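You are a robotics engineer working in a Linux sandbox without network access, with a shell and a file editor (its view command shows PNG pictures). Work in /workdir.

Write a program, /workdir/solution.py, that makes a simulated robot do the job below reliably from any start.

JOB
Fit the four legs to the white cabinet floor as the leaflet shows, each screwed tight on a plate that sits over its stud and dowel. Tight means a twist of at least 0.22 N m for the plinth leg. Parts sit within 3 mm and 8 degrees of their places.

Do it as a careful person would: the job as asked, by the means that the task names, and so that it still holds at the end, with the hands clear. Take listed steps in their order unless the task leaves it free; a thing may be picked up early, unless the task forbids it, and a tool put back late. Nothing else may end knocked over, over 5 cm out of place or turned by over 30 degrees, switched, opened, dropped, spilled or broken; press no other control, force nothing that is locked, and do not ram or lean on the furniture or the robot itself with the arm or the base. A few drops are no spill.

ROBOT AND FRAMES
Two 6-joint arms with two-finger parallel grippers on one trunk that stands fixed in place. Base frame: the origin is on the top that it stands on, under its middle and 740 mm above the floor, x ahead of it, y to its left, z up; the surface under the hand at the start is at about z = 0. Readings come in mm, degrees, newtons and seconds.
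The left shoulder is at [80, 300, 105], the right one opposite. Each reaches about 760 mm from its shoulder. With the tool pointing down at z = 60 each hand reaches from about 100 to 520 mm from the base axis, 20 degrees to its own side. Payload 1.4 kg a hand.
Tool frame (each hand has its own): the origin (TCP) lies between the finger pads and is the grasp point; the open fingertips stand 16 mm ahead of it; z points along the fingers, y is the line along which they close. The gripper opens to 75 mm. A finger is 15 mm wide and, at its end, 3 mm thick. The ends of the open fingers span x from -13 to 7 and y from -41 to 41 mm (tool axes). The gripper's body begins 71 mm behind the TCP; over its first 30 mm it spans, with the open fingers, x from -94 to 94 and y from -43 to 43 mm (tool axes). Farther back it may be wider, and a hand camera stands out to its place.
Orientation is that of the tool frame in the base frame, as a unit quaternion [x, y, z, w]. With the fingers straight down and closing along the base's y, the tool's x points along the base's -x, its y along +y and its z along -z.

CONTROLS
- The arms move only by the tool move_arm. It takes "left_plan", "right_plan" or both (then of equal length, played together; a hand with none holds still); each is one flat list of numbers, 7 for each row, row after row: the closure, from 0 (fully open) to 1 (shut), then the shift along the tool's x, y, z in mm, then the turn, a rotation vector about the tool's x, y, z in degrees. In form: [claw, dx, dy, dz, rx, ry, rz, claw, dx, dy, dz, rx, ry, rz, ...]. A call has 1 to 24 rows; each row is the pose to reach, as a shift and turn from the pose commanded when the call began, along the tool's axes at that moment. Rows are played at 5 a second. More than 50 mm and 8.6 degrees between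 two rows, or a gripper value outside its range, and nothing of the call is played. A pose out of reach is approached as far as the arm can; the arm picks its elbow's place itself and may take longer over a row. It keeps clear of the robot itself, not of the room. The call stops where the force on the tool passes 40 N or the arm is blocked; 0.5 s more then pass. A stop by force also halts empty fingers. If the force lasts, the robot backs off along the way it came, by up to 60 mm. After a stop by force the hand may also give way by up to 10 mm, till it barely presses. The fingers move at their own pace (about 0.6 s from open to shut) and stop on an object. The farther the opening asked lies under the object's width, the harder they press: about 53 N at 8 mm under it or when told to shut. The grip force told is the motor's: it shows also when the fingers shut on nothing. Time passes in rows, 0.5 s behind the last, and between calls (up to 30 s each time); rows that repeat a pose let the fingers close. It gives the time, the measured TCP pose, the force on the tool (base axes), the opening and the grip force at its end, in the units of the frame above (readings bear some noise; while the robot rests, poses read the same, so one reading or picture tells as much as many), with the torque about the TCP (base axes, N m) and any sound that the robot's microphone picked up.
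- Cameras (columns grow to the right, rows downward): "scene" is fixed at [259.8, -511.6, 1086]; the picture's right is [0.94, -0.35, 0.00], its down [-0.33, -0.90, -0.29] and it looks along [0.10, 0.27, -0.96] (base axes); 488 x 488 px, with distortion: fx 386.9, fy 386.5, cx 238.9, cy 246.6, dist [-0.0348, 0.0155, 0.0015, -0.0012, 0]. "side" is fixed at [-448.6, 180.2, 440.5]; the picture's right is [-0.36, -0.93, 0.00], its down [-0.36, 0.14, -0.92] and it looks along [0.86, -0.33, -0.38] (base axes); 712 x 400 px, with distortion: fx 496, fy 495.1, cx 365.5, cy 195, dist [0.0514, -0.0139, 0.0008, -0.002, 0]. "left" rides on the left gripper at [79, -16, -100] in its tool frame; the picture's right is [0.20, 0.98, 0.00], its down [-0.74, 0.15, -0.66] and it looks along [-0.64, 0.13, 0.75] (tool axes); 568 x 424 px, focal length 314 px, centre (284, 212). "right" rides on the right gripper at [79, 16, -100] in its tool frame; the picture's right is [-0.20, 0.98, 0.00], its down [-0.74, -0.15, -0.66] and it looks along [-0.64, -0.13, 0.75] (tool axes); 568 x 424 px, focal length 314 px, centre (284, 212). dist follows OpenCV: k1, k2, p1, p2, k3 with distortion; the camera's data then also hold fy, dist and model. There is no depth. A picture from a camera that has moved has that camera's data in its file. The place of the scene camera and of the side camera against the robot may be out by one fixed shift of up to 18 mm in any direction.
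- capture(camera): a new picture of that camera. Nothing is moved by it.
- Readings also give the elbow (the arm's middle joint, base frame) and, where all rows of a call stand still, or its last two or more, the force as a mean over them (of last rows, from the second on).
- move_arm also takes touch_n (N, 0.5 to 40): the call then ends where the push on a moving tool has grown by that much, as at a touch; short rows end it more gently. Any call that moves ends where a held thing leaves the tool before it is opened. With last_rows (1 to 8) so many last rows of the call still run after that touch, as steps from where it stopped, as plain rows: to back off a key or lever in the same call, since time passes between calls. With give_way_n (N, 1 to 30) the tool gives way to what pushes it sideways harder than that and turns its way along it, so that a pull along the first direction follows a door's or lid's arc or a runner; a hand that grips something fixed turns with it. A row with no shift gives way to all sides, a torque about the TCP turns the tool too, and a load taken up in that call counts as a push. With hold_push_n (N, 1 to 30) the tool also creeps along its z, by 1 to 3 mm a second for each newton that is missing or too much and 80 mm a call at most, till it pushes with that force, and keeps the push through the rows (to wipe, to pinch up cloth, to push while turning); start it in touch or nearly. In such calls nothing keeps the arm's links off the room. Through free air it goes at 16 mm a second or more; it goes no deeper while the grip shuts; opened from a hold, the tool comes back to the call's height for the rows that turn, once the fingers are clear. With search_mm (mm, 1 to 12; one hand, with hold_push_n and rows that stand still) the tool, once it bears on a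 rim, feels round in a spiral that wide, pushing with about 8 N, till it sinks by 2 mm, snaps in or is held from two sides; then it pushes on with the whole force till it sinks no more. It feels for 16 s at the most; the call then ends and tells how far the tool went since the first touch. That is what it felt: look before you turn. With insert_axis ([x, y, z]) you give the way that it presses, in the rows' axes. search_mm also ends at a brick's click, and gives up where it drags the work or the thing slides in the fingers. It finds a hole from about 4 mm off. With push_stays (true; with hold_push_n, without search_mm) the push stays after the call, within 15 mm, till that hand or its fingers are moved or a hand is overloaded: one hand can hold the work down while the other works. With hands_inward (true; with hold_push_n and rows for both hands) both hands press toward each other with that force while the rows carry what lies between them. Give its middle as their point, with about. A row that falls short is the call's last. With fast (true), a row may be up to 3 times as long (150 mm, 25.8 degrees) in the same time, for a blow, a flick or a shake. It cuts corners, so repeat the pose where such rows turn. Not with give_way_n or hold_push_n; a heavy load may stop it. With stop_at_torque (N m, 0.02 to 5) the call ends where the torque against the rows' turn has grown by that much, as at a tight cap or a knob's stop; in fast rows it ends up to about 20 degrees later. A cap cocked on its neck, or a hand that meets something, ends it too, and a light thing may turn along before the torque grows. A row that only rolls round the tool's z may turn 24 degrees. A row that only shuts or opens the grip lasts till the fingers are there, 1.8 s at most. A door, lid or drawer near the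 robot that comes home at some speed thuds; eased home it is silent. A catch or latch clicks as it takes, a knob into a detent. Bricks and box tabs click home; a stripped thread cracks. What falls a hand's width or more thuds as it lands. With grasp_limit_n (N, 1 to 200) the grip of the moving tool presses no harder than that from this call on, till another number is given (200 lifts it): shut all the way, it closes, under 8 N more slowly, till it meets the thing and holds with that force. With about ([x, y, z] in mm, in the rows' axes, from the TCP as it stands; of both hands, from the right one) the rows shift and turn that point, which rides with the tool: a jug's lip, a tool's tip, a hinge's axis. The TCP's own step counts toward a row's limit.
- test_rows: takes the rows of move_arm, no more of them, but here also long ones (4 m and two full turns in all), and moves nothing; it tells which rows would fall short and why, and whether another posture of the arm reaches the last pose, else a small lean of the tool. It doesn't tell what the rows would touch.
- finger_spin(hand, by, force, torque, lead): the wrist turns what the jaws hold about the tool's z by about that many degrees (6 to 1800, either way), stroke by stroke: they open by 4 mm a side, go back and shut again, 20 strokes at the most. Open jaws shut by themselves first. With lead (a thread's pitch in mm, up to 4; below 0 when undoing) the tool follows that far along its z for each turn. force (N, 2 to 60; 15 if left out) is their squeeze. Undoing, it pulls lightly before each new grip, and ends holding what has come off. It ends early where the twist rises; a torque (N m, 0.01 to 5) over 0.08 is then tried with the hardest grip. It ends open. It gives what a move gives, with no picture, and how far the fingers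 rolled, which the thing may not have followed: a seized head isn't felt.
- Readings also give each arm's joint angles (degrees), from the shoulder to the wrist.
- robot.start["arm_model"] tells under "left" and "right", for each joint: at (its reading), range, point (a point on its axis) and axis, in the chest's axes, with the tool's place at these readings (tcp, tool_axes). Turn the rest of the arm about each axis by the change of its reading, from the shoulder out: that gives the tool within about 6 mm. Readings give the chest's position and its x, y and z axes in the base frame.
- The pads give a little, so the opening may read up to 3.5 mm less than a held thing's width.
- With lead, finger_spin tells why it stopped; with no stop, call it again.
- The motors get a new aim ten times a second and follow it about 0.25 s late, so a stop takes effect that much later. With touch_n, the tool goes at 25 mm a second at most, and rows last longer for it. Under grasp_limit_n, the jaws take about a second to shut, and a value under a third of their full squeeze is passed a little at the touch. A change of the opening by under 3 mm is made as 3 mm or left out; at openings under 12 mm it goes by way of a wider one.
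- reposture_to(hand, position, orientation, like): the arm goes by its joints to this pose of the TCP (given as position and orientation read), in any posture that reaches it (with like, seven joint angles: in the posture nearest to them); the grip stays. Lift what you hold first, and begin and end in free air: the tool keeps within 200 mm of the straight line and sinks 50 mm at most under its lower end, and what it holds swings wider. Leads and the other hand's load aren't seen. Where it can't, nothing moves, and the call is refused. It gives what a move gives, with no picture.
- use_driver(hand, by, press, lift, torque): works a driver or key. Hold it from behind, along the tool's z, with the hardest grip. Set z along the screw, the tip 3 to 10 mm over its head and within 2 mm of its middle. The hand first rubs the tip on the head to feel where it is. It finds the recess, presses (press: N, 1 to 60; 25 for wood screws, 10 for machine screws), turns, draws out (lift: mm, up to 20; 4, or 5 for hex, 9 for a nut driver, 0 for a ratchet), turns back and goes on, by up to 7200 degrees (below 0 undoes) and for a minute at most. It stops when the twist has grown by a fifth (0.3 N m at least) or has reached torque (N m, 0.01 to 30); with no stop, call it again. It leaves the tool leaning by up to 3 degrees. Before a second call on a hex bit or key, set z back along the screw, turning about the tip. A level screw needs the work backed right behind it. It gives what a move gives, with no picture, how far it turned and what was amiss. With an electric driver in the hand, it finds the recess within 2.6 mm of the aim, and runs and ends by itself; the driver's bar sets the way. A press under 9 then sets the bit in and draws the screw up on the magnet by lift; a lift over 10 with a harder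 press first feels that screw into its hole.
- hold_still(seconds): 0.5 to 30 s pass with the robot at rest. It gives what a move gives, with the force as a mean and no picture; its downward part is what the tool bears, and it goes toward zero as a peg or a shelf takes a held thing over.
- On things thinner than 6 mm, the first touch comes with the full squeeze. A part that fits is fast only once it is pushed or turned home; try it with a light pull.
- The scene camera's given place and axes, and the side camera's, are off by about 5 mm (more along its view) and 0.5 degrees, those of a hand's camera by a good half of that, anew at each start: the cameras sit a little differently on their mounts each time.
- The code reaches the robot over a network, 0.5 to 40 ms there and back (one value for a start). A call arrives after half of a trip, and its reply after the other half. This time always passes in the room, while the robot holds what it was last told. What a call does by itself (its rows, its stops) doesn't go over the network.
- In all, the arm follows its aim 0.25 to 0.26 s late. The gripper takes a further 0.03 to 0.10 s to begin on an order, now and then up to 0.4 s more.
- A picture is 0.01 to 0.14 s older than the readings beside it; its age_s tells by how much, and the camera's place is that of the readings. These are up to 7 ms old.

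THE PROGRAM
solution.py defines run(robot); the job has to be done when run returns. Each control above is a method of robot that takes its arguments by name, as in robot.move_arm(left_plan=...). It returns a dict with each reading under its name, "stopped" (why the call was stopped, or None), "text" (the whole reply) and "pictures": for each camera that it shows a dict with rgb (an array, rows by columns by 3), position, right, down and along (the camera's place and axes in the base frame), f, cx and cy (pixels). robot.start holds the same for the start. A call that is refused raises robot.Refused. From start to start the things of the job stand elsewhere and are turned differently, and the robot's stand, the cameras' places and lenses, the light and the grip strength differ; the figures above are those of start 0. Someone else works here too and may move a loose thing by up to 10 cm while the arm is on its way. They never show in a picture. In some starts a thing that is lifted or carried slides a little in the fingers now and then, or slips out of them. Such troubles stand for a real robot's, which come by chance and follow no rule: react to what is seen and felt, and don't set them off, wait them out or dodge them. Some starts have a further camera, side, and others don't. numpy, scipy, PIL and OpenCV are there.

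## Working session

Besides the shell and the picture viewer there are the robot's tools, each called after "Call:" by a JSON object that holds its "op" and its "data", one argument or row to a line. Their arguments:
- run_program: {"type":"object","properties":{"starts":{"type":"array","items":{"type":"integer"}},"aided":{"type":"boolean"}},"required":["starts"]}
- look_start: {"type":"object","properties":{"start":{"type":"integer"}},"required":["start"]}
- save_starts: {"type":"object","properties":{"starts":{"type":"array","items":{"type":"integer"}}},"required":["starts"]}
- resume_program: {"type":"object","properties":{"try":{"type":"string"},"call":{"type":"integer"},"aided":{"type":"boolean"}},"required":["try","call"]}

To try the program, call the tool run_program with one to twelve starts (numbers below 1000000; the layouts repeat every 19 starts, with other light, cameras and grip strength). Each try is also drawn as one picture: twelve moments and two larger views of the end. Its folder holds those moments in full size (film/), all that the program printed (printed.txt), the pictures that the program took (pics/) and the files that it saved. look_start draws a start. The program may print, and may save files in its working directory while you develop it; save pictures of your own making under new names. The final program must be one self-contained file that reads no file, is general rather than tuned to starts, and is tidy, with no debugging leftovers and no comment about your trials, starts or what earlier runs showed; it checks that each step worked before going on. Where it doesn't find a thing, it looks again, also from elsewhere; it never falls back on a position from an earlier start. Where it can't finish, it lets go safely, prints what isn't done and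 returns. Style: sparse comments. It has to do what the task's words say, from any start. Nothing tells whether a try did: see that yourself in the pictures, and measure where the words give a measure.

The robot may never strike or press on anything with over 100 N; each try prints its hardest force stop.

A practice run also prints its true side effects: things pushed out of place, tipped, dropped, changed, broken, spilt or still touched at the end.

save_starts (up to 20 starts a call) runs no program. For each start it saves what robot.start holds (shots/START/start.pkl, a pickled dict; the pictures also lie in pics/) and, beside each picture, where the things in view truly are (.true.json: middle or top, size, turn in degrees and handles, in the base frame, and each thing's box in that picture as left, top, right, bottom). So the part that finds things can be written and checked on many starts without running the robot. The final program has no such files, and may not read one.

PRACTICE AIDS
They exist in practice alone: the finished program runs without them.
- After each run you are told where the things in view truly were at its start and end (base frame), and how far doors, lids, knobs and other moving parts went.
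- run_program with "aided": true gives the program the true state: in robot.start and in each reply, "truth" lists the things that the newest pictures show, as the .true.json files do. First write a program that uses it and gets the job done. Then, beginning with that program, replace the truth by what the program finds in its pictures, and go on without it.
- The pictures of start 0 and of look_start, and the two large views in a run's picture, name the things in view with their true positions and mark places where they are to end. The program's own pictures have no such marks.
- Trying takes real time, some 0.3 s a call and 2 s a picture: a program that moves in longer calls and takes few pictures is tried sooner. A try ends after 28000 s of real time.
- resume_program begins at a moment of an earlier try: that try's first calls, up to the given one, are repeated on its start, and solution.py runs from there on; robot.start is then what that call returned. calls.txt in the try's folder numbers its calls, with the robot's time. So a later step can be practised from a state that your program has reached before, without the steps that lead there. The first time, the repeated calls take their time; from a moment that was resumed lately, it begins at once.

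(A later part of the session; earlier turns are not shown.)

```bash
cd /workdir && cat src/a_base.py src/b_vision.py
```

```text
"""Fit four plates and four plinth legs to the cabinet floor. Lengths in mm, angles in radians."""
import math
from dataclasses import dataclass

import cv2
import numpy as np
from scipy.optimize import least_squares
from scipy.spatial.transform import Rotation

DEG = math.pi / 180
UP = np.array([0.0, 0.0, 1.0])


class Failed(Exception):
    """A step did not work."""


class Dropped(Failed):
    """The part has left the hand."""


# ---------------------------------------------------------------- geometry

def spin(axis, angle):
    """Rotation matrices about a coordinate axis."""
    angle = np.asarray(angle, float)
    i, j = (axis + 1) % 3, (axis + 2) % 3
    R = np.zeros(angle.shape + (3, 3))
    R[..., axis, axis] = 1
    R[..., i, i] = R[..., j, j] = np.cos(angle)
    R[..., j, i] = np.sin(angle)
    R[..., i, j] = -np.sin(angle)
    return R


def frame(R=np.eye(3), p=(0, 0, 0)):
    R, p = np.asarray(R, float), np.asarray(p, float)
    M = np.zeros(np.broadcast_shapes(R.shape[:-2], p.shape[:-1]) + (4, 4))
    M[..., :3, :3], M[..., :3, 3], M[..., 3, 3] = R, p, 1
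    return M


def shift(*p):
    return frame(p=p)


def inv(M):
    return np.linalg.inv(M)


def apply(M, P):
    return np.asarray(P, float) @ np.swapaxes(M[..., :3, :3], -1, -2) + M[..., None, :3, 3]


def point(M, p):
    return M[..., :3, :3] @ np.asarray(p, float) + M[..., :3, 3]


def rotvec(R):
    return Rotation.from_matrix(R).as_rotvec()


def rotation(v):
    return Rotation.from_rotvec(v).as_matrix()


def about_z(angle):
    return frame(spin(2, angle))


def raised(M, height):
    return shift(0, 0, height) @ M


def moved(M, twist):
    """M shifted by twist[:3] and turned about its own origin by twist[3:], both in the outer axes."""
    return frame(rotation(twist[..., 3:]) @ M[..., :3, :3], M[..., :3, 3] + twist[..., :3])


def between(A, B):
    """The twist that takes A to B."""
    turn = rotvec(B[..., :3, :3] @ np.swapaxes(A[..., :3, :3], -1, -2))
    return np.concatenate([B[..., :3, 3] - A[..., :3, 3], turn], -1)


def stages_between(A, B, mm, degrees):
    """Evenly spaced poses after A, up to B."""
    twist = between(A, B)
    n = max(1, math.ceil(norm(twist[:3]) / mm), math.ceil(norm(twist[3:]) / (degrees * DEG)))
    return moved(A, np.outer(np.arange(1, n + 1) / n, twist))


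def spread(mm, degrees):
    return np.r_[np.broadcast_to(mm, 3), np.broadcast_to(degrees, 3) * DEG]


def norm(v):
    return np.linalg.norm(v, axis=-1)


def heading(v):
    return np.arctan2(v[..., 1], v[..., 0])


def grid(*axes):
    return np.stack(np.meshgrid(*axes, indexing="ij"), -1).reshape(-1, len(axes)).astype(float)


def ring(radius, z, x=0, y=0, n=36):
    a = np.arange(n) * 2 * math.pi / n
    return np.c_[x + radius * np.cos(a), y + radius * np.sin(a), np.full(n, float(z))]


def turned(profile, x=0, y=0, n=36):
    return np.vstack([ring(r, z, x, y, n) for r, z in profile])


# ---------------------------------------------------------------- the parts

@dataclass
class Shape:
    """Convex solids, whose outline is darker than what lies around it, and rims (points, way to the brighter side)."""
    solids: list
    rims: object = None
    channel: int = 0
    trust: tuple = ()
    reversed: float = 0.6      # how much an edge counts whose outer side is the darker one, as in a shadow


def plate_rims(eye):
    hole, way = ring(5.35, 18, n=24), ring(1, 0, n=24)
    facing = way[:, :2] @ (eye[:2] - [TAIL, 0]) / max(norm(eye[:2] - [TAIL, 0]), 1)
    small = ring(4.55, 0, TAIL, n=24) + np.outer(facing > 0, [0, 0, 4])
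    at_boss = small + (eye - small) * ((PLATE_HEIGHT - small[:, 2]) / (eye[2] - small[:, 2]))[:, None]
    seen = (np.abs(facing) > 0.55) & (norm(at_boss[:, :2]) > 21)
    return np.r_[hole, small[seen]], np.r_[way, -way[seen]]


def rectangle_rim(half_x, half_y, step):
    points, ways = [], []
    for s in (1, -1):
        for x in np.arange(step / 2 - half_x, half_x, step):
            points.append((x, s * half_y, 0)), ways.append((0, -s, 0))
        for y in np.arange(step / 2 - half_y, half_y, step):
            points.append((s * half_x, y, 0)), ways.append((-s, 0, 0))
    return np.array(points, float), np.array(ways, float)


def board_rims(eye):
    points, ways = rectangle_rim(110, 165, 5)
    way_to_eye = (eye - points) / norm(eye - points)[:, None]
    at_cleat = points + way_to_eye * (8 / np.maximum(way_to_eye[:, 2:], 0.2))
    clear = (np.abs(points[:, 0]) > 42) & (np.abs(at_cleat[:, 0]) > 40) | (np.abs(points[:, 1]) < 160)
    return points[clear], ways[clear]


KINDS = ("plate", "leg")
BOARD_TOP, STUD_HEIGHT, PLATE_HEIGHT, TAIL = 18.0, 30.0, 18.0, 34.0
LEG_LENGTH, FOOT_AT = 85.0, 77.0
BOSS_WIDTH, FOOT_WIDTH, TUBE_WIDTH = 38.0, 48.0, 30.0
# The board's x points to the leaflet. A seat is the pose of a fitted plate, its tail over the dowel.
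SEATS = [frame(spin(2, b * math.pi / 2), (72 * a, 112 * b, 0)) for a in (1, -1) for b in (1, -1)]
STUDS = [apply(S, turned([(4.95, 0), (4.95, 28.3), (3.3, STUD_HEIGHT)], n=16)) for S in SEATS]
DOWELS = [apply(S, turned([(3.9, 0), (3.9, 8.6), (2.9, 9.7)], TAIL, n=16)) for S in SEATS]
PLATE = Shape([np.r_[turned([(25.95, 0), (25.95, 3.8)]), turned([(11.05, 0), (11.05, 3.8)], TAIL)],
               turned([(19, 4), (19, 17.7)])], plate_rims)
LEG = Shape([turned([(15, 0), (15, 46)]), turned([(15.5, 46), (15.5, 62), (15, 66)]),
             turned([(15, 66), (23.7, 71), (23.7, 83.3), (22.2, LEG_LENGTH)])], trust=(1, 0.4, 1))
LEAFLET_SIZE, LEAFLET_LEAN = (420.0, 305.0), 30 * DEG


def board_shape(bare=(), plated=()):
    """The board with the studs of the bare seats and the plates of the others."""
    solids = [DOWELS[i] for i in bare] + [apply(SEATS[i], PLATE.solids[0]) for i in plated]
    return Shape(solids + [STUDS[i] for i in bare], board_rims, 2, (1,) * len(solids) + (0.3,) * len(bare), 0)


def standing(xy, yaw, z=0.0):
    return frame(spin(2, yaw), (xy[0], xy[1], z))


def leg_lying(xy, yaw, z=0.0):
    """The leg's origin is at its threaded end and its z runs to the foot; xy is under its middle."""
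    R = spin(2, yaw) @ spin(1, 82.5 * DEG)
    return frame(R, np.array([xy[0], xy[1], z + 20.3]) - R[:, 2] * LEG_LENGTH / 2)


def leg_on_foot(xy, yaw, z=0.0):
    return standing(xy, yaw, z + LEG_LENGTH) @ frame(spin(1, math.pi))


# While plates or legs are being fitted: how the loose parts can lie, and in how many turns each is tried.
RESTS = {"plate": [("plate", standing, 24), ("leg", leg_lying, 24)],
         "leg": [("leg", leg_lying, 24), ("leg", standing, 1), ("leg", leg_on_foot, 1)]}


# ---------------------------------------------------------------- the arm's geometry

SHOULDER = {"left": np.array([60.0, 300, 105]), "right": np.array([60.0, -300, 105])}
UPPER_ARM, FOREARM, FOREARM_BEND, WRIST_LINK = 264.03, math.hypot(60, 245), math.atan2(60, 245), 74.0
WRIST_TO_TCP = np.array([44, 0, 166.3])
LOWER = np.array([-148, -88, 22, -88, -88, -118]) * DEG
UPPER = np.array([148, 118, 175, 88, 88, 118]) * DEG


def camera_mount(side):
    s = 1 if side == "left" else -1
    R = np.array([[0.2023 * s, -0.7386, -0.6431], [0.9793, 0.1525 * s, 0.133 * s], [0, -0.6567, 0.7541]])
    return frame(rotation(rotvec(R)), (78.68, -16.33 * s, -100.15))


def link_pitches(q):
    return q[..., 1], q[..., 1] + q[..., 2] - FOREARM_BEND, q[..., 1] + q[..., 2] + q[..., 3]


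def wrist_radius(q):
    """How far out the wrist is; it cannot be steered across the axis of the first joint."""
    return 20 + sum(length * np.sin(p) for length, p in zip((UPPER_ARM, FOREARM, WRIST_LINK), link_pitches(q)))


def skeleton(base, q):
    """Shoulder, elbow, the two wrist joints, and the tool's pose."""
    out = spin(2, q[..., 0])[..., 0]
    joints = [base + 20 * out]
    for length, pitch in zip((UPPER_ARM, FOREARM, WRIST_LINK), link_pitches(q)):
        joints.append(joints[-1] + length * (np.sin(pitch)[..., None] * out + np.cos(pitch)[..., None] * UP))
    R = spin(2, q[..., 0]) @ spin(1, pitch) @ spin(0, q[..., 4]) @ spin(2, q[..., 5])
    return joints, frame(R, joints[-1] + R @ WRIST_TO_TCP)


def forward(base, q):
    return skeleton(base, q)[1]


def inverse(base, M):
    """Joint angles for tool poses; the elbow is past its limit where the pose is too far away."""
    wrist = point(M, -WRIST_TO_TCP) - base
    turn = heading(wrist)
    Q = spin(2, -turn) @ M[..., :3, :3]
    pitch = np.arctan2(Q[..., 0, 2], Q[..., 2, 2]) % (2 * math.pi)
    side = -np.arcsin(np.clip(Q[..., 1, 2], -1, 1))
    X = spin(0, -side) @ spin(1, -pitch) @ Q
    r = norm(wrist[..., :2]) - 20 - WRIST_LINK * np.sin(pitch)
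    z = wrist[..., 2] - WRIST_LINK * np.cos(pitch)
    k = (r * r + z * z - UPPER_ARM ** 2 - FOREARM ** 2) / (2 * UPPER_ARM * FOREARM)
    bend = np.arccos(np.clip(k, -1, 1))
    lean = np.arctan2(r, z) - np.arctan2(FOREARM * np.sin(bend), UPPER_ARM + FOREARM * np.cos(bend))
    elbow = bend + FOREARM_BEND - np.maximum(k - 1, 0)
    return np.stack([turn, lean, elbow, pitch - lean - elbow, side, heading(X[..., 0])], -1)


def gravity_torques(q):
    a, b, c = (np.sin(p) for p in link_pitches(q))
    return np.stack([0 * a, 7.9 * a + 4.7 * b + 1.46 * c, 4.7 * b + 1.46 * c, 1.46 * c, 0 * a, 0 * a], -1)


def finger_solids(opening):
    """Three sections of each finger, tip first, in the tool's frame."""
    levels = [[(6.2, 0, 14.9), (6.2, 2.6, 14.9), (-5.4, 0, 14.9), (-5.4, 2.6, 14.9)],
              [(6.2, 0, -12.2), (6.2, 7.5, -12.2), (-27.6, 0, -12.2)],
              [(6.2, 0, -52), (6.2, 24.1, -52), (-54.9, 0, -52)],
              [(8, 0, -70), (8, 26, -70), (8, 26, -52), (-94, 0, -70), (-94, 26, -70)]]
    return [(np.array(levels[k] + levels[k + 1]) + (0, opening / 2, 0)) * (1, s, 1) for k in range(3) for s in (1, -1)]


def hand_balls(side, opening):
    """The hand as balls (x, y, z, radius) in the tool's frame, fingertips first."""
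    finger = np.array([(4, 1.3, 13, 2), (-3.5, 1.3, 13, 2), (3, 2.5, 2, 3), (-13, 1.5, 2, 3), (2, 4, -12, 4.5),
                       (-11, 2, -12, 4), (-24, 1, -12, 4), (-1, 7.5, -30, 8), (-18, 4, -30, 6), (-35, 2, -30, 5),
                       (-4, 13, -55, 13), (-28, 9, -57, 11), (-50, 5, -56, 8), (-70, 5, -65, 8), (-88, 5, -72, 8)])
    y = -18 if side == "left" else 18
    rest = [(-44, 0, -122, 36), (-44, 0, -165, 40), (87, y, -109, 19), (55, y * 0.7, -120, 12), (22, y * 0.3, -125, 14)]
    balls = np.r_[(finger[:, None] * [(1, 1, 1, 1), (1, -1, 1, 1)]).reshape(-1, 4),
                  grid((-78, -44, -8), (-28, 0, 28), [-86], [17]), rest]
    apart = np.zeros_like(balls)
    apart[:2 * len(finger), 1] = np.tile([0.5, -0.5], len(finger))
    return balls + np.multiply.outer(opening, apart)


def carried(M, balls):
    centres = apply(M, balls[..., :3])
    return np.concatenate([centres, np.broadcast_to(balls[..., 3:], centres.shape[:-1] + (1,))], -1)


def link_balls(joints, q):
    """Upper arm, forearm, wrist, and the motor that stands out from the wrist."""
    motor = joints[-1] - 60 * (spin(2, q[..., 0]) @ spin(1, link_pitches(q)[2]))[..., 0]
    centres = [a + (b - a) * k / n for a, b, n in zip(joints, joints[1:], (4, 4, 1)) for k in range(1, n + 1)]
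    centres = np.stack(centres + [motor], -2)
    radii = np.array([40, 40, 44, 52, 48, 42, 40, 42, 42, 36.0])
    return np.concatenate([centres, np.broadcast_to(radii[:, None], centres.shape[:-1] + (1,))], -1)


def solids_of(balls):
    unit = np.r_[turned([(0.7, -0.7), (1, 0), (0.7, 0.7)], n=8), [UP, -UP]]
    return [ball[:3] + ball[3] * unit for ball in balls]


POST = np.array([(0, 0, 20, 55), (0, 0, 80, 50)] + [(-0.24 * (z - 60), 0, z, 30) for z in range(130, 600, 45)]
                + [(x, y, 615, 48) for x in (-100, -150) for y in (-32, 32)], float)


# ---------------------------------------------------------------- pictures

def sample(image, uv, outside=0):
    uv = np.asarray(uv, np.float32)
    flat = uv.reshape(-1, uv.shape[-2], 2)
    return cv2.remap(image, flat, None, cv2.INTER_LINEAR, borderValue=outside).reshape(uv.shape[:-1])


def hull(uv):
    """Indices of the convex outline's corners, and its edges' outward normals."""
    index = cv2.convexHull(uv.astype(np.float32), returnPoints=False)[:, 0]
    edge = np.roll(uv[index], -1, 0) - uv[index]
    normal = np.c_[edge[:, 1], -edge[:, 0]] / np.maximum(norm(edge), 1e-9)[:, None]
    return index, normal * np.sign(np.sum(normal * (uv[index] - uv[index].mean(0))))


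def fill(mask, uv, value=1):
    corners = cv2.convexHull(np.clip(uv, -4000, 4000).astype(np.float32))
    cv2.fillConvexPoly(mask, np.round(corners * 16).astype(np.int32), value, shift=4)


def grown(mask, pixels):
    return cv2.dilate(mask, cv2.getStructuringElement(cv2.MORPH_ELLIPSE, (2 * pixels + 1, 2 * pixels + 1)))


@dataclass
class Fit:
    pose: np.ndarray
    match: float            # share of the visible outline that lies on an edge
    seen: float             # share of the outline that is visible
    information: np.ndarray

    @property
    def merit(self):
        return self.match * self.seen ** 0.3


class View:
    """A picture, where it was taken from, and which of its pixels are covered."""

    def __init__(self, picture, pose=None):
        self.picture, self.rgb = picture, picture["rgb"].astype(np.float32)
        self.focal = np.array([picture["f"], picture.get("fy", picture["f"])])
        self.centre = np.array([picture["cx"], picture["cy"]])
        self.dist = picture.get("dist")
        axes = np.array([picture["right"], picture["down"], picture["along"]], float).T
        self.pose = frame(rotation(rotvec(axes)), picture["position"]) if pose is None else pose
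        self.covered = np.zeros(self.rgb.shape[:2], np.uint8)
        self.level = float(np.percentile(self.rgb[..., 0], 75))

    def local(self, P):
        return (P - self.pose[:3, 3]) @ self.pose[:3, :3]

    def project(self, P):
        X = self.local(P)
        xy = X[..., :2] / np.maximum(X[..., 2:], 5)
        if self.dist is not None:
            k1, k2, p1, p2 = self.dist[:4]
            x, y = xy[..., 0], xy[..., 1]
            r = np.minimum(x * x + y * y, 1.5)
            bend = np.stack([2 * p1 * x * y + p2 * (r + 2 * x * x), p1 * (r + 2 * y * y) + 2 * p2 * x * y], -1)
            xy = xy * (1 + k1 * r + k2 * r * r)[..., None] + bend
        return xy * self.focal + self.centre

    def cover(self, solids, pixels):
        mask = np.zeros_like(self.covered)
        for P in solids:
            P = P[self.local(P)[:, 2] > 5]
            if len(P) > 2:
                fill(mask, self.project(P))
        self.covered = self.covered | grown(mask, pixels)

    def visible(self, P):
        uv = self.project(P)
        inside = ((uv > 2) & (uv < np.array(self.covered.shape[::-1]) - 3)).all(-1)
        return inside & (self.local(P)[..., 2] > 20) & (sample(self.covered, uv) == 0)

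    def shows(self, part):
        return self.visible(np.vstack(part.solids())).mean() > 0.8

    def silhouette(self, part):
        mask = np.zeros_like(self.covered)
        for P in part.solids():
< truncated lines 386-390 >
...t)]
        return np.sum(np.ptp(pixels, axis=1) > 0.4 * (pixels.max(1) + 10)) < 0.2 * len(pixels)

    def whiteness(self):
        red, blue = cv2.blur(self.rgb[..., 0], (3, 3)), cv2.blur(self.rgb[..., 2], (3, 3))
        ratio = blue / (red + 5)
        wood = np.percentile(ratio[red > 0.7 * self.level], 8)
        return np.clip((ratio - wood - 0.13) / 0.1, 0, 1) * np.clip((red / self.level - 0.55) / 0.2, 0, 1)

    def outline(self, shape, M):
        """Points on the shape's outline, the way from dark to bright across it in the picture, and their weights."""
        points, normals, weights, hulls = [np.zeros((0, 3))], [np.zeros((0, 2))], [np.zeros(0)], []
        for k, P in enumerate(shape.solids):
            P = apply(M, P)
            if self.local(P)[:, 2].min() > 20:
                uv = self.project(P)
                index, normal = hull(uv)
                hulls.append((k, P[index], uv[index], normal))
        for k, P, uv, normal in hulls:
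            run = np.r_[0, np.cumsum(norm(np.roll(uv, -1, 0) - uv))]
            at = np.arange(0, run[-1] - 1e-3, np.clip(run[-1] / 50, 1.2, 3))
            i = np.searchsorted(run, at, "right") - 1
            X = P[i] + (np.roll(P, -1, 0) - P)[i] * ((at - run[i]) / np.diff(run)[i])[:, None]
            beyond, free = self.project(X) + 1.5 * normal[i], np.ones(len(X), bool)
            for other, _, corners, sides in hulls:
                if other != k:
                    free &= (beyond @ sides.T - np.sum(corners * sides, 1)).max(1) > 0.8
            points.append(X[free]), normals.append(normal[i][free])
            weights.append(np.full(free.sum(), shape.trust[k] if shape.trust else 1.0))
        if shape.rims:
            P, way = shape.rims(point(inv(M), self.pose[:3, 3]))
            uv = self.project(apply(M, P))
            along = self.project(apply(M, P + np.cross(way, UP))) - uv
            normal = np.c_[along[:, 1], -along[:, 0]] / np.maximum(norm(along), 1e-9)[:, None]
            normal *= np.sign(np.sum(normal * (self.project(apply(M, P + way)) - uv), 1))[:, None]
            points.append(apply(M, P)), normals.append(normal), weights.append(np.ones(len(P)))
        return np.vstack(points), np.vstack(normals), np.concatenate(weights)

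    def edges(self, shape, uv, normal, reach):
        """How far along its normal the nearest sharp edge lies from each point, and how clear it is (0 to 1)."""
        image = np.ascontiguousarray(self.rgb[..., shape.channel])
        t = np.arange(-reach - 3.5, reach + 3.6, 0.5)
        line = uv[:, None] + t[:, None] * normal[:, None]
        along = np.c_[-normal[:, 1], normal[:, 0]][:, None]
        profile = sum(sample(image, line + k * along, np.nan) for k in (-1.5, -0.5, 0.5, 1.5)) / 4
        at = [profile[:, 6 + k:len(t) - 6 + k] for k in range(-6, 7)]
        rise = np.nan_to_num(at[8] - at[4] + at[7] - at[5])
        sharp = np.nan_to_num((rise - 0.4 * (at[12] - at[0])) / (at[6] + 0.15 * self.level)) * np.sign(rise)
        sharp *= np.where(rise > 0, 1, shape.reversed) * (sample(self.covered, line[:, 6:-6]) == 0)
        a, b, c = np.abs(rise[:, :-2]), np.abs(rise[:, 1:-1]), np.abs(rise[:, 2:])
        clear = np.tanh(np.maximum(sharp[:, 1:-1] - 0.04, 0) / 0.25) * (b >= np.maximum(a, c))
        k = np.arange(len(uv)), (clear * np.exp(-0.5 * (t[7:-7] / reach) ** 2)).argmax(1)
        return t[7:-7][k[1]] + 0.25 * np.clip((a - c)[k] / np.minimum((a - 2 * b + c)[k], -1e-6), -1, 1), clear[k]

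    def slopes(self, P, normal, pivot):
        """Pixels that each outline point moves along its normal per unit of a twist about the pivot."""
        X = self.local(P)
        n = normal * self.focal / X[:, 2:]
        g = np.c_[n, -np.sum(n * X[:, :2], 1) / X[:, 2]] @ self.pose[:3, :3].T
        return np.c_[g, np.cross(P - pivot, g)]

    def fit(self, shape, M, sigma, reaches=(8, 4, 2, 2), pivot=(0, 0, 0), prior=None):
        """Pull the shape's outline onto the picture's edges, staying within about sigma of the prior."""
        to_pivot, stiffness = shift(*pivot), np.diag(1 / sigma ** 2)
        prior, now = (M if prior is None else prior) @ to_pivot, M @ to_pivot
        for reach in reaches:
            P, normal, weight = self.outline(shape, now @ inv(to_pivot))
            seen = self.visible(P) if len(P) else np.zeros(0, bool)
            if seen.sum() < 12:
                return Fit(M, 0.0, 0.0, np.zeros((6, 6)))
            P, normal, weight = P[seen], normal[seen], weight[seen]
            offset, clear = self.edges(shape, self.project(P), normal, reach)
            J, pull, step = self.slopes(P, normal, now[:3, 3]), between(now, prior), np.zeros(6)
            for scale in (reach, reach / 2, reach / 4, reach / 4):
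                w = weight * clear / (1 + ((offset - J @ step) / scale) ** 2) ** 2
                information = J.T @ (J * w[:, None])
                step = np.linalg.solve(information + stiffness, J.T @ (w * offset) + stiffness @ pull)
            now = moved(now, step)
        match = np.average(np.minimum(2 * clear, 1) * (np.abs(offset - J @ step) < 1), weights=weight)
        return Fit(now @ inv(to_pivot), float(match), float(seen.mean()), information)

    def align(self, image, inner, outer, M, sigma, rng, about=None, rounds=7, tries=500):
        """Search round M for the pose at which the image is high at the inner points and low at the outer ones."""
        about = M if about is None else about
        P, n = apply(inv(about) @ M, np.r_[inner, outer]), len(inner)
        mean, cov = np.zeros(6), np.eye(6)
        for _ in range(rounds):
            x = rng.multivariate_normal(mean, cov, tries)
            X = apply(moved(about, x * sigma), P)
            seen, value = self.visible(X), sample(image, self.project(X))
            seen = seen[:, :n] & seen[:, n:]
            score = np.sum((value[:, :n] - value[:, n:]) * seen, 1) / (seen.sum(1) + 0.05 * n)
            best = np.argsort(0.004 * np.sum(x * x, 1) - score)[:tries // 12]
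            mean, cov = x[best].mean(0), np.cov(x[best].T) * 1.5 + 1e-6 * np.eye(6)
        return moved(about, mean * sigma) @ inv(about) @ M, float(score[best].mean())


class Plan:
    """A picture laid out on a level plane, on a grid of square cells."""

    def __init__(self, view, low, high, z, cell):
        self.view, self.low, self.z, self.cell = view, np.asarray(low, float), z, cell
        size = np.ceil((np.asarray(high) - low) / cell).astype(int)
        self.xy = grid(*map(np.arange, size[::-1]))[:, ::-1].reshape(size[1], size[0], 2) * cell + low
        P = np.dstack([self.xy, np.full(self.xy.shape[:2], float(z))])
        self.uv, self.seen = view.project(P), view.visible(P)

    def take(self, image):
        step = np.median(norm(np.diff(self.uv, axis=1))[self.seen[:, 1:]]) if self.seen[:, 1:].any() else 1
        return sample(cv2.GaussianBlur(image, (0, 0), step / 2.5) if step > 1.5 else image, self.uv)

    def darkness(self):
        warm = self.take(2 * self.view.rgb[..., 0] - self.view.rgb[..., 2]) * self.seen
        smooth, size = cv2.GaussianBlur(warm, (0, 0), 5 / self.cell), np.ones((2 * int(40 / self.cell) + 1,) * 2)
        around = np.maximum(cv2.erode(cv2.dilate(smooth, size), size), 0.5 * self.view.level)
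        return np.where(self.seen, np.clip((0.72 - warm / around) / 0.3, 0, 1), 0.4).astype(np.float32)

    def stencil(self, solids, xy, half):
        """Weights that sum up the solids' shadow on the plane, less a band round it."""
        eye, mask = self.view.pose[:3, 3], np.zeros((2 * half + 1,) * 2, np.uint8)
        for P in solids:
            on_plane = eye + (P - eye) * ((self.z - eye[2]) / np.minimum(P[:, 2:] - eye[2], -1))
            fill(mask, (on_plane[:, :2] - xy) / self.cell + half)
        inside = 1 - grown(1 - mask, 1) / 2 - (1 - mask) / 2
        band = grown(mask, 3) - mask
        return (inside / max(inside.sum(), 1) - band / max(band.sum(), 1)).astype(np.float32)


@dataclass(eq=False)
class Part:
    kind: str
    pose: np.ndarray
    score: float = 1.0
    failures: int = 0
    tight: bool = False

    @property
    def shape(self):
        return PLATE if self.kind == "plate" else LEG

    @property
    def core(self):
        return (0, 0, 9) if self.kind == "plate" else (0, 0, LEG_LENGTH / 2)

    @property
    def middle(self):
        return point(self.pose, self.core)

    @property
    def upright(self):
        return self.pose[2, 2] > 0.9

    @property
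    def balls(self):
        if self.kind == "plate":
            return np.r_[np.c_[ring(17, 9, n=6), np.full(6, 9)], [(TAIL + 5, 0, 5, 6)]]
        return np.r_[[(0, 0, z, 15) for z in (13, 33, 53)], np.c_[ring(15, FOOT_AT, n=6), np.full(6, 9)]]

    def solids(self):
        return [apply(self.pose, P) for P in self.shape.solids]

    def spine(self):
        return apply(self.pose, [(0, 0, 9), (20, 0, 4)] if self.kind == "plate" else grid([0], [0], [10, 30, 50, 72]))

    def distance(self, other):
        return norm(self.spine()[:, None, :2] - other.spine()[None, :, :2]).min()

    def resembles(self, other):
        return self.kind == other.kind and norm(self.spine()[:, :2] - other.spine()[:, :2]).max() < 10


def refine(view, part, close, reaches):
    """Fit a part that rests on something; a close view also tells its height and tilt."""
    if not close:
        sigma = spread((15, 15, 0.5), (0.5, 0.5, 20))
    elif part.upright:
        sigma = spread((10, 10, 3), (1.5, 1.5, 15))
    else:
        sigma = spread((10, 10, 6), (10, 10, 15))
    return view.fit(part.shape, part.pose, sigma, reaches, part.core)


def snap(view, part, sigma, rng, tries=10):
    """The best fit of a part from several first guesses round its supposed pose."""
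    core = shift(*part.core)
    guesses = moved(part.pose @ core, np.r_[np.zeros((1, 6)), rng.normal(0, 0.7, (tries - 1, 6))] * sigma) @ inv(core)
    fits = [view.fit(part.shape, M, sigma, (9, 6, 3, 2, 2), part.core, part.pose) for M in guesses]
    return max(fits, key=lambda fit: fit.merit)


def snap_or_search(view, part, sigma, wide, rng):
    """Fit a part near its supposed pose, and farther afield if that goes badly."""
    fit = snap(view, part, sigma, rng)
    if fit.match < 0.8:
        other = snap(view, part, wide, rng, 40)
        fit = other if other.merit > fit.merit + 0.06 else fit
    return fit


def find_parts(view, low, high, floor, rests, close, cell=3.0, half=24, slack=9):
    """All plates and legs in a stretch of the bench; floor(xy) is the height that they rest on."""
    border = (half + slack) * cell
    plan = Plan(view, np.asarray(low) - border, np.asarray(high) + border, 14, cell)
    dark = plan.darkness()
    blob = cv2.GaussianBlur(dark, (0, 0), 9 / cell) - cv2.GaussianBlur(dark, (0, 0), 36 / cell)
    peaks = (blob > 0.22) & (blob >= cv2.dilate(blob, np.ones((11, 11)))) & plan.seen
    edge, found = half + slack, []
    for row, col in np.argwhere(peaks[edge:-edge, edge:-edge]) + edge:
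        window, xy = dark[row - edge:row + edge + 1, col - edge:col + edge + 1], plan.xy[row, col]
        for kind, place, turns in rests:
            tried = []
            for yaw in np.arange(turns) * 15 * DEG:
                stencil = plan.stencil(Part(kind, place(xy, yaw, floor(xy))).solids(), xy, half)
                _, score, _, at = cv2.minMaxLoc(cv2.matchTemplate(window, stencil, cv2.TM_CCORR))
                tried.append((score, place(xy + (np.array(at) - slack) * cell, yaw, floor(xy))))
            for k, (score, pose) in enumerate(tried):
                best_nearby = max(tried[(k + j) % turns][0] for j in range(-4, 5))
                if score >= max(best_nearby, max(t[0] for t in tried) - 0.08, 0.33):
                    fit = refine(view, Part(kind, pose), close, (10, 6, 3, 2, 2) if close else (3, 2, 1.5))
                    if fit.seen > 0.45 and fit.match > 0.45:
                        found.append(Part(kind, fit.pose, score * fit.match))
    parts, taken = [], np.zeros(view.covered.shape, bool)
    for part in sorted(found, key=lambda p: -p.score):
        mask = view.silhouette(part)
        if (all(part.distance(other) > 26 for other in parts) and np.sum(mask & taken) < 0.35 * mask.sum()
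                and (not close or view.colourless(part))):
            parts.append(part)
            taken |= mask
    return parts


def find_board(view):
    """The white rectangle on the bench, its x pointing away from the robot."""
    white = view.whiteness()
    plan = Plan(view, (-150, -900), (900, 900), BOARD_TOP, 6)
    seen, level = plan.seen.astype(np.float32), plan.take(white) * plan.seen
    x, y = np.meshgrid(*[np.arange(-40, 41) * plan.cell] * 2)
    best = (0, None)
    for yaw in np.arange(-90, 90, 3) * DEG:
        c, s = math.cos(yaw), math.sin(yaw)
        out = np.maximum(np.abs(c * x + s * y) - 110, np.abs(c * y - s * x) - 165)
        means = []
        for mask in (out < -40, (out < 0) & (out > -25), (out > 4) & (out < 28)):
            kernel = (mask / mask.sum()).astype(np.float32)
            means.append(cv2.filter2D(level, -1, kernel) / (cv2.filter2D(seen, -1, kernel) + 0.1))
        _, score, _, (col, row) = cv2.minMaxLoc(np.minimum(means[0], means[1]) - means[2])
        if score > best[0]:
            best = (score, frame(spin(2, yaw), np.r_[plan.xy[row, col], BOARD_TOP]))
    if best[0] < 0.5:
        return None
    fit = view.fit(board_shape(), best[1], spread((20, 20, 10), (0.3, 0.3, 5)), (5, 3, 2, 1.5))
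    return fit.pose if fit.match > 0.5 and fit.seen > 0.4 else None


def snap_board(view, M, sigma, about, rng):
    """Lay the board on the white patch that its expected place overlaps most."""
    expected = np.zeros_like(view.covered)
    fill(expected, view.project(apply(M, grid((-110, 110), (-165, 165), [0]))))
    labels = cv2.connectedComponents(1 - grown((view.whiteness() < 0.5).astype(np.uint8), 2))[1]
    patch = labels == np.bincount(labels[(expected > 0) & (labels > 0)], minlength=2).argmax()
    patch = cv2.GaussianBlur(grown(patch.astype(np.uint8), 2).astype(np.float32), (0, 0), 2)
    rim, way = rectangle_rim(110, 165, 22)
    inner, outer = (np.vstack([rim + s * d * way for d in (4, 14, 32, 60)]) for s in (1, -1))
    return max((view.align(patch, inner, outer, M, sigma, rng, about, 10) for _ in range(2)), key=lambda t: t[1])[0]


def leaflet_face(M):
    """The pose of the printed face, for a leaflet whose lower edge has its middle at M."""
    return M @ frame(spin(1, LEAFLET_LEAN - math.pi / 2)) @ shift(LEAFLET_SIZE[1] / 2, 0, 0)


def find_leaflet(view, board, rng):
    white = cv2.GaussianBlur(view.whiteness(), (0, 0), 1.5)
    rim, way = rectangle_rim(LEAFLET_SIZE[1] / 2, LEAFLET_SIZE[0] / 2, 12)
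    inner, outer = (apply(leaflet_face(np.eye(4)), rim + d * way) for d in (6, -9))
    tries = [view.align(white, inner, outer, board @ shift(x, y, -BOARD_TOP), spread((25, 30, 0), (0, 0, 7)), rng)
             for x in (170, 230) for y in (-60, 0, 60)]
    return max(tries, key=lambda t: t[1])[0]
```

```bash
cd /workdir && cat src/c_arm.py src/d_room.py
```

```text
# ---------------------------------------------------------------- one arm

FULL_OPENING = 75.0
# What the readings miss: the base's shift, joint offsets, sag per N m of three joints, the camera's mount.
ERROR_GUESS = np.r_[np.zeros(9), np.array([0.06, 0.2, 0.15]) * DEG, np.zeros(6)]
ERROR_SPREAD = np.r_[15, 15, 1.5, np.full(6, 2.5 * DEG), np.array([0.06, 0.15, 0.2]) * DEG, spread(3, 0.3)]


def bend(errors, q):
    return errors[3:9] + gravity_torques(q) * np.r_[0, errors[9:12], 0, 0]


def whitener(fit, pivot, sigma):
    """Weights for a fitted pose that is also uncertain by sigma about the pivot."""
    lever = np.eye(6)
    lever[:3, 3:] = np.cross(np.eye(3), fit.pose[:3, 3] - pivot).T
    cov = inv(fit.information / 6 + np.diag(spread(50, 10) ** -2)) + lever @ np.diag(sigma ** 2) @ lever.T
    return np.linalg.cholesky(inv(cov)).T


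class Arm:
    """Poses and joint angles are true ones here, as far as the arm's errors are known."""

    def __init__(self, robot, side):
        self.robot, self.side, self.reply = robot, side, robot.start
        self.errors, self.board_sightings, self.finger_sightings = ERROR_GUESS, [], []
        self.calibrated = False
        self.gap = FULL_OPENING
        self.part, self.hold, self.width = None, None, 0.0
        self.bad_poses = []
        self.nominal_mount = camera_mount(side)
        self.commanded = self.read_pose

    def read(self, name):
        return np.asarray(self.reply[f"{self.side}_{name}"], float)

    @property
    def read_pose(self):
        return frame(Rotation.from_quat(self.read("orientation")).as_matrix(), self.read("position"))

    @property
    def read_q(self):
        return inverse(SHOULDER[self.side], self.read_pose)

    @property
    def base(self):
        return SHOULDER[self.side] + self.errors[:3]

    @property
    def q(self):
        q = self.read_q
        return q + bend(self.errors, q)

    @property
    def pose(self):
        return forward(self.base, self.q)

    @property
    def aim(self):
        q = inverse(SHOULDER[self.side], self.commanded)
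        return forward(self.base, q + bend(self.errors, q))

    @property
    def load(self):
        """The pose of the part in the hand."""
        return self.pose @ self.hold

    @property
    def mount(self):
        return moved(self.nominal_mount, self.errors[12:])

    @property
    def opening(self):
        return float(self.read("opening"))

    def as_read(self, q):
        return q - bend(self.errors, q - bend(self.errors, q))

    def solve(self, M):
        return inverse(self.base, M)

    def play_left(self, q):
        """The least angle that any joint has left before its limit."""
        q = self.as_read(q)
        return np.minimum(q - LOWER, UPPER - q).min(-1)

    def balls(self, q, opening=None, load=True):
        joints, M = skeleton(self.base, q)
        hand = hand_balls(self.side, self.opening if opening is None else opening)
        if load and self.part:
            hand = np.r_[hand, carried(self.hold, self.part.balls)]
        return np.concatenate([carried(M, hand), link_balls(joints, q)], -2)

    def hand_solids(self):
        body = grid((-96, 12), (-50, 50), (-68, -100))
        return [apply(self.pose, P) for P in finger_solids(self.opening) + [body]]

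    def solids(self):
        links = solids_of(np.r_[[np.r_[self.base - 85 * UP, 45]], self.balls(self.q)[-10:]])
        hand = solids_of(carried(self.pose, hand_balls(self.side, self.opening)[-5:]))
        return ([np.r_[a, b] for a, b in zip(links, links[1:])] + [np.vstack(hand[:2]), np.vstack(hand[2:])]
                + self.hand_solids() + [self.base + grid((-38, 38), (-102, 102), (-105, -101))])

    # moving

    def play(self, poses, touching=False, **options):
        """Go through the poses. In free air the rows count from the measured pose, which makes up for what
        the soft arm trails by; in touch they count from the last aim, so that no push builds up."""
        poses = forward(SHOULDER[self.side], self.as_read(self.solve(np.array(poses))))
        if not touching:
            self.commanded = self.read_pose
        rows = np.vstack([stages_between(a, b, 48, 8.3) for a, b in zip([self.commanded, *poses], poses)])
        for i in range(0, len(rows), 24):
            self.send(inv(self.commanded) @ rows[i:i + 24], **options)
            self.commanded = self.read_pose if self.reply["stopped"] else rows[i:i + 24][-1]
            if self.part and self.opening < self.width - 9:
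                raise Dropped(f"the {self.part.kind} slipped out of the {self.side} hand")
            if self.reply["stopped"]:
                return False
        return True

    def rows(self, steps):
        claws = np.full(len(steps), np.clip(1 - self.gap / 75.6, 0, 1))
        return {f"{self.side}_plan": np.c_[claws, steps[:, :3, 3], rotvec(steps[:, :3, :3]) / DEG].ravel().tolist()}

    def may_pass(self, corners):
        """Whether the robot lets the arm go through these joint angles; it keeps its own distance from itself."""
        q = np.vstack([np.linspace(a, b, 24 // (len(corners) - 1) + 1)[1:] for a, b in zip(corners, corners[1:])])
        steps = inv(self.read_pose) @ forward(SHOULDER[self.side], self.as_read(q))
        text = self.robot.test_rows(**self.rows(steps))["text"]
        if "would meet" in text: debug("MEET", self.side, None, (), text[text.index("would meet") - 60:][:170].replace("\n", " "), (corners[0] / DEG).round(), (corners[-1] / DEG).round())
        return "would meet" not in text

    def send(self, steps, **options):
        self.reply = self.robot.move_arm(**self.rows(steps), **options)
        if "out of reach" in self.reply["text"]:
            debug("SHORT", self.side, None, (), [l for l in self.reply["text"].split("\n") if "out of reach" in l][0][-110:])
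        if self.reply["stopped"]:
            debug("STOP", self.side, None, (), self.reply["stopped"].replace("the commanded pose is now the measured one", "").replace("(the readings are from after the stop)", ""), self.reply["t"], self.read("ft_force"), self.read("torque"), "q", (self.q / DEG).round(1), self.pose[:3, 3].round())

    def line(self, M, step=20.0, **options):
        return self.play(stages_between(self.aim if options.get("touching") else self.pose, M, step, 6), **options)

    def follow(self, goal):
        """Go straight to these joint angles, starting and ending slowly."""
        poses = forward(self.base, np.linspace(self.q, goal, 300))
        steps = between(poses[:-1], poses[1:])
        pace = 25 if self.part else 42
        run = np.r_[0, np.cumsum(np.maximum(norm(steps[:, :3]) / pace, norm(steps[:, 3:]) / (7 * DEG)))]
        rows = np.arange(1, math.ceil(run[-1]) + 3)
        marks = np.cumsum(np.minimum(1, 0.34 * np.minimum(rows, rows[::-1])))
        return self.play(poses[np.minimum(np.searchsorted(run, marks * run[-1] / marks[-1]), len(poses) - 1)])

    def settle(self, M, mm=0.8, degrees=0.6, tries=6):
        for _ in range(tries):
            off = between(self.pose, M)
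            if norm(off[:3]) < mm and norm(off[3:]) < degrees * DEG:
                break
            if not self.line(M):
                return False
        return norm(between(self.pose, M)[:3]) < 4 * mm + 2

    def set_gap(self, gap):
        self.gap = gap
        self.send(np.eye(4)[None])

    # seeing

    def look(self):
        self.reply = self.robot.hold_still(seconds=0.5)
        return self.view_of(self.robot.capture(camera=self.side)["pictures"][self.side])

    def view_of(self, picture):
        view = View(picture, self.pose @ self.mount)
        view.cover(self.hand_solids(), 5 if self.finger_sightings else 16)
        return view

    def sight_fingers(self, view):
        """Learn the camera's mount from the fingertips' outline."""
        tips = View(view.picture, self.mount)
        tips.covered[265:] = 1
        shape = Shape(finger_solids(self.opening)[:4])
        fit = tips.fit(shape, np.eye(4), spread(4, 0.3), (16, 10, 6, 3, 2, 2))
        if fit.match > 0.7:
            self.finger_sightings.append((inv(self.mount) @ fit.pose, whitener(fit, 0, spread(0.7, 2))))
            self.reckon()
        return fit

    def sight_board(self, view, fit, board):
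        weights = whitener(fit, self.pose[:3, 3], spread(0.8, 0.25))
        self.board_sightings.append((self.read_q, inv(view.pose) @ fit.pose, weights, board))
        self.reckon()

    def misfits(self, errors):
        mount, out = moved(self.nominal_mount, errors[12:]), [(errors - ERROR_GUESS) / ERROR_SPREAD]
        if self.board_sightings:
            q, seen, weights, board = map(np.array, zip(*self.board_sightings))
            tool = forward(SHOULDER[self.side] + errors[:3], q + bend(errors, q))
            out.append((weights @ between(board, tool @ mount @ seen)[..., None]).ravel())
        if self.finger_sightings:
            seen, weights = map(np.array, zip(*self.finger_sightings))
            out.append((weights @ between(np.eye(4), mount @ seen)[..., None]).ravel())
        return np.concatenate(out)

    def reckon(self):
        self.errors = least_squares(self.misfits, self.errors, x_scale=ERROR_SPREAD, loss="soft_l1", f_scale=2).x


# ---------------------------------------------------------------- keeping clear

CLUTTER = 28.0      # things lower than this are not looked for
TIP_BALLS = 14
SURE = 0.45         # what scores less in a picture is seldom a part
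BENCH = np.array([(-420, -760), (490, 760)])     # its corners, seen from the board


def block(M, half, radius=0.0):
    """A box about M's origin, widened sideways by radius; a cylinder if it has no width of its own."""
    return inv(M), np.array(half, float), radius


def upright_cylinder(M, radius, low, high):
    return block(M @ shift(0, 0, (low + high) / 2), (0, 0, (high - low) / 2), radius)


def pedestal(arm):
    return upright_cylinder(frame(p=arm.base), 45, -105, 45)


def part_blocks(part):
    if part.kind == "leg":
        return [upright_cylinder(part.pose, 15, 0, 68), upright_cylinder(part.pose, 24, 68, LEG_LENGTH)]
    return [upright_cylinder(part.pose, 19, 0, PLATE_HEIGHT), block(part.pose @ shift(8, 0, 2), (14, 0, 2), 24)]


def gaps_to(balls, blocks, limit=60.0):
    """Each ball's distance from the nearest block, up to a limit."""
    flat = balls.reshape(-1, 4).astype(np.float32)
    gaps = np.full(len(flat), limit, np.float32)
    for to_local, half, radius in blocks:
        to_local = to_local.astype(np.float32)
        beyond = np.abs(to_local[:3, :3] @ flat[:, :3].T + to_local[:3, 3:]) - half[:, None].astype(np.float32)
        near = np.flatnonzero(beyond.max(0) < flat[:, 3] + (radius + limit))
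        x, y, z = np.maximum(beyond[:, near], 0)
        gaps[near] = np.minimum(gaps[near], np.hypot(np.maximum(np.hypot(x, y) - radius, 0), z) - flat[near, 3])
    return gaps.reshape(balls.shape[:-1])


class Room:
    """What is known of the things around the robot."""

    def __init__(self, arms, rng):
        self.arms, self.rng = arms, rng
        self.board = self.leaflet = None
        self.loose, self.mistaken = [], []
        self.fitted = {"plate": {}, "leg": {}}

    def things(self):
        return self.loose + [part for parts in self.fitted.values() for part in parts.values()]

    def board_shape(self):
        plated = list(self.fitted["plate"])
        return board_shape([i for i in range(len(SEATS)) if i not in plated], plated)

    def missing(self, kind):
        return len(SEATS) - len(self.fitted[kind])

    def slack_legs(self):
        return {seat: leg for seat, leg in self.fitted["leg"].items() if not leg.tight}

    def candidates(self, kind):
        """The likeliest loose parts of a kind, as many as are still needed."""
        return sorted((part for part in self.loose if part.kind == kind), key=lambda p: -p.score)[:self.missing(kind)]

    def find_parts(self, view, low, high, close):
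        """The loose parts that a view shows; those count less where a close look has found nothing."""
        parts = find_parts(view, low, high, self.floor, RESTS["plate" if self.missing("plate") else "leg"], close)
        for part in parts:
            part.score *= 0.6 ** sum(part.distance(other) < 30 for other in self.mistaken)
        return [part for part in parts if self.on_bench(part.middle)]

    def floor(self, xy):
        local = apply(inv(self.board), np.concatenate([xy, 0 * xy[..., :1]], -1).reshape(-1, 3))
        return BOARD_TOP * (np.abs(local[:, :2]) < (110, 165)).all(1).reshape(np.shape(xy)[:-1])

    def settled(self, kind, pose):
        """How a part that was measured so lies in truth, unless it rests on something unknown."""
        part = Part(kind, pose)
        floor = self.floor(part.middle[:2])
        if part.upright:
            rest = frame(pose[:3, :3], np.r_[pose[:2, 3], floor])
        else:
            rest = leg_lying(part.middle[:2], heading(pose[:3, 2]), floor)
        return rest if np.abs(Part(kind, rest).spine() - part.spine()).max() < 7 else pose

    def on_bench(self, p):
        local = apply(inv(self.board), p.reshape(-1, 3))[:, :2]
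        from_robot = norm(p.reshape(-1, 1, 3)[..., :2] - [(0, 0), *(arm.base[:2] for arm in self.arms)])
        inside = (local > BENCH[0]).all(1) & (local < BENCH[1]).all(1) & (from_robot > 70).all(1)
        return inside.reshape(p.shape[:-1])

    def spots(self):
        """Places on the bench where a part could lie within reach."""
        P = apply(self.board, grid(*[np.arange(low + 20, high, 40) for low, high in BENCH.T], [0]))
        reach = np.min([norm(P[:, :2] - arm.base[:2]) for arm in self.arms], 0)
        free = gaps_to(np.c_[P, np.full(len(P), 10.0)], [self.leaflet_block()]) > 0
        return P[free & (P[:, 0] > 0) & (reach > 90) & (reach < 780) & (norm(P[:, :2]) > 90)]

    def leaflet_block(self):
        return block(leaflet_face(self.leaflet) @ shift(0, 0, -60), (LEAFLET_SIZE[1] / 2, LEAFLET_SIZE[0] / 2, 64))

    def behind_leaflet(self, eyes, P):
        a, b = (apply(inv(leaflet_face(self.leaflet)), X) for X in (eyes, P))
        a, b = a[:, None], b[None]
        crossing = a + (b - a) * (a[..., 2:] / (a[..., 2:] - b[..., 2:] + 1e-9))
        within = (np.abs(crossing[..., :2]) < np.array(LEAFLET_SIZE[::-1]) / 2 + 20).all(-1)
        return within & (a[..., 2] * b[..., 2] < 0)

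    def leaflet_solid(self):
        return apply(leaflet_face(self.leaflet), grid(*[(-size / 2, size / 2) for size in LEAFLET_SIZE[::-1]], [0]))

    def blocks(self, arm, without=(), other_arm=True):
        B = self.board
        blocks = [block(B @ shift(0, 0, -9), (110, 165, 9)),
                  block(B @ shift(1000, 0, 0), (510, 2000, 2000)), block(B @ shift(0, -1520, 0), (2000, 500, 2000)),
                  self.leaflet_block()]
        blocks += [block(B @ shift(0, y, -6), (36, 15, 12)) for y in (-180, 180)]
        blocks += [upright_cylinder(B @ S, 5, 0, STUD_HEIGHT) for S in SEATS]
        blocks += [upright_cylinder(B @ S @ shift(TAIL, 0, 0), 4, 0, 10) for S in SEATS]
        blocks += [b for part in self.things() if part not in without for b in part_blocks(part)]
        robot = [POST + np.r_[arm.errors[:3], 0]]
        for other in self.arms:
            if other is not arm:
                blocks.append(upright_cylinder(frame(p=other.base), 65, -105, 60 if other_arm else 330))
                if other_arm:
                    robot.append(other.balls(other.q)[[0, 1, 20, 21, 28, 34, 40, 41, *range(-10, 0)]] + (0, 0, 0, 15))
        return blocks + [upright_cylinder(frame(p=b[:3]), b[3], -0.8 * b[3], 0.8 * b[3]) for b in np.vstack(robot)]

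    def clearance(self, arm, q, blocks):
        """How far the arm and its load keep from everything, low clutter included."""
        balls = arm.balls(q)
        hand = balls[..., :-10, :]
        own = np.minimum(gaps_to(hand, [pedestal(arm)]).min(-1), wrist_radius(q) - 50)
        return np.minimum(np.minimum(gaps_to(balls, blocks), balls[..., 2] - balls[..., 3] - CLUTTER).min(-1), own)

    def route(self, arm, goal, margin):
        """Corners of a free way from the arm's joint angles to the goal's, or None."""
        blocks, start = self.blocks(arm), arm.q
        ends = self.clearance(arm, np.array([start, goal]), blocks)

        def free(corners):
            q = np.vstack([np.linspace(a, b, 2 + int(np.abs(b - a).max() / (2 * DEG)))
                           for a, b in zip(corners, corners[1:])])
            run = np.r_[0, np.cumsum(norm(np.diff(forward(arm.base, q)[:, :3, 3], axis=0)))]
            needed = np.minimum(margin, np.minimum(ends[0] + 0.15 * run, ends[1] + 0.15 * (run[-1] - run)) - 3)
            return (self.clearance(arm, q, blocks) >= needed).all()

        if free([start, goal]):
            return [start, goal]
        for attempt in range(900):
            size = (6 + attempt / 8) * DEG
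            lift = np.array([0, -1, 0.3, 0.5, 0, 0]) * size * self.rng.uniform(0.2, 1.3, (2, 1))
            along = np.sort(self.rng.uniform(0, 1, (2, 1)), 0) if attempt % 2 else np.array([[0], [1]])
            vias = start + (goal - start) * along + lift + self.rng.normal(0, 0.4 * size, (2, 6))
            corners = [start, *np.clip(vias, LOWER + 8 * DEG, UPPER - 8 * DEG), goal]
            if free(corners):
                return next((c for c in (corners[:2] + corners[3:], corners[:1] + corners[2:]) if free(c)), corners)
        return None
```

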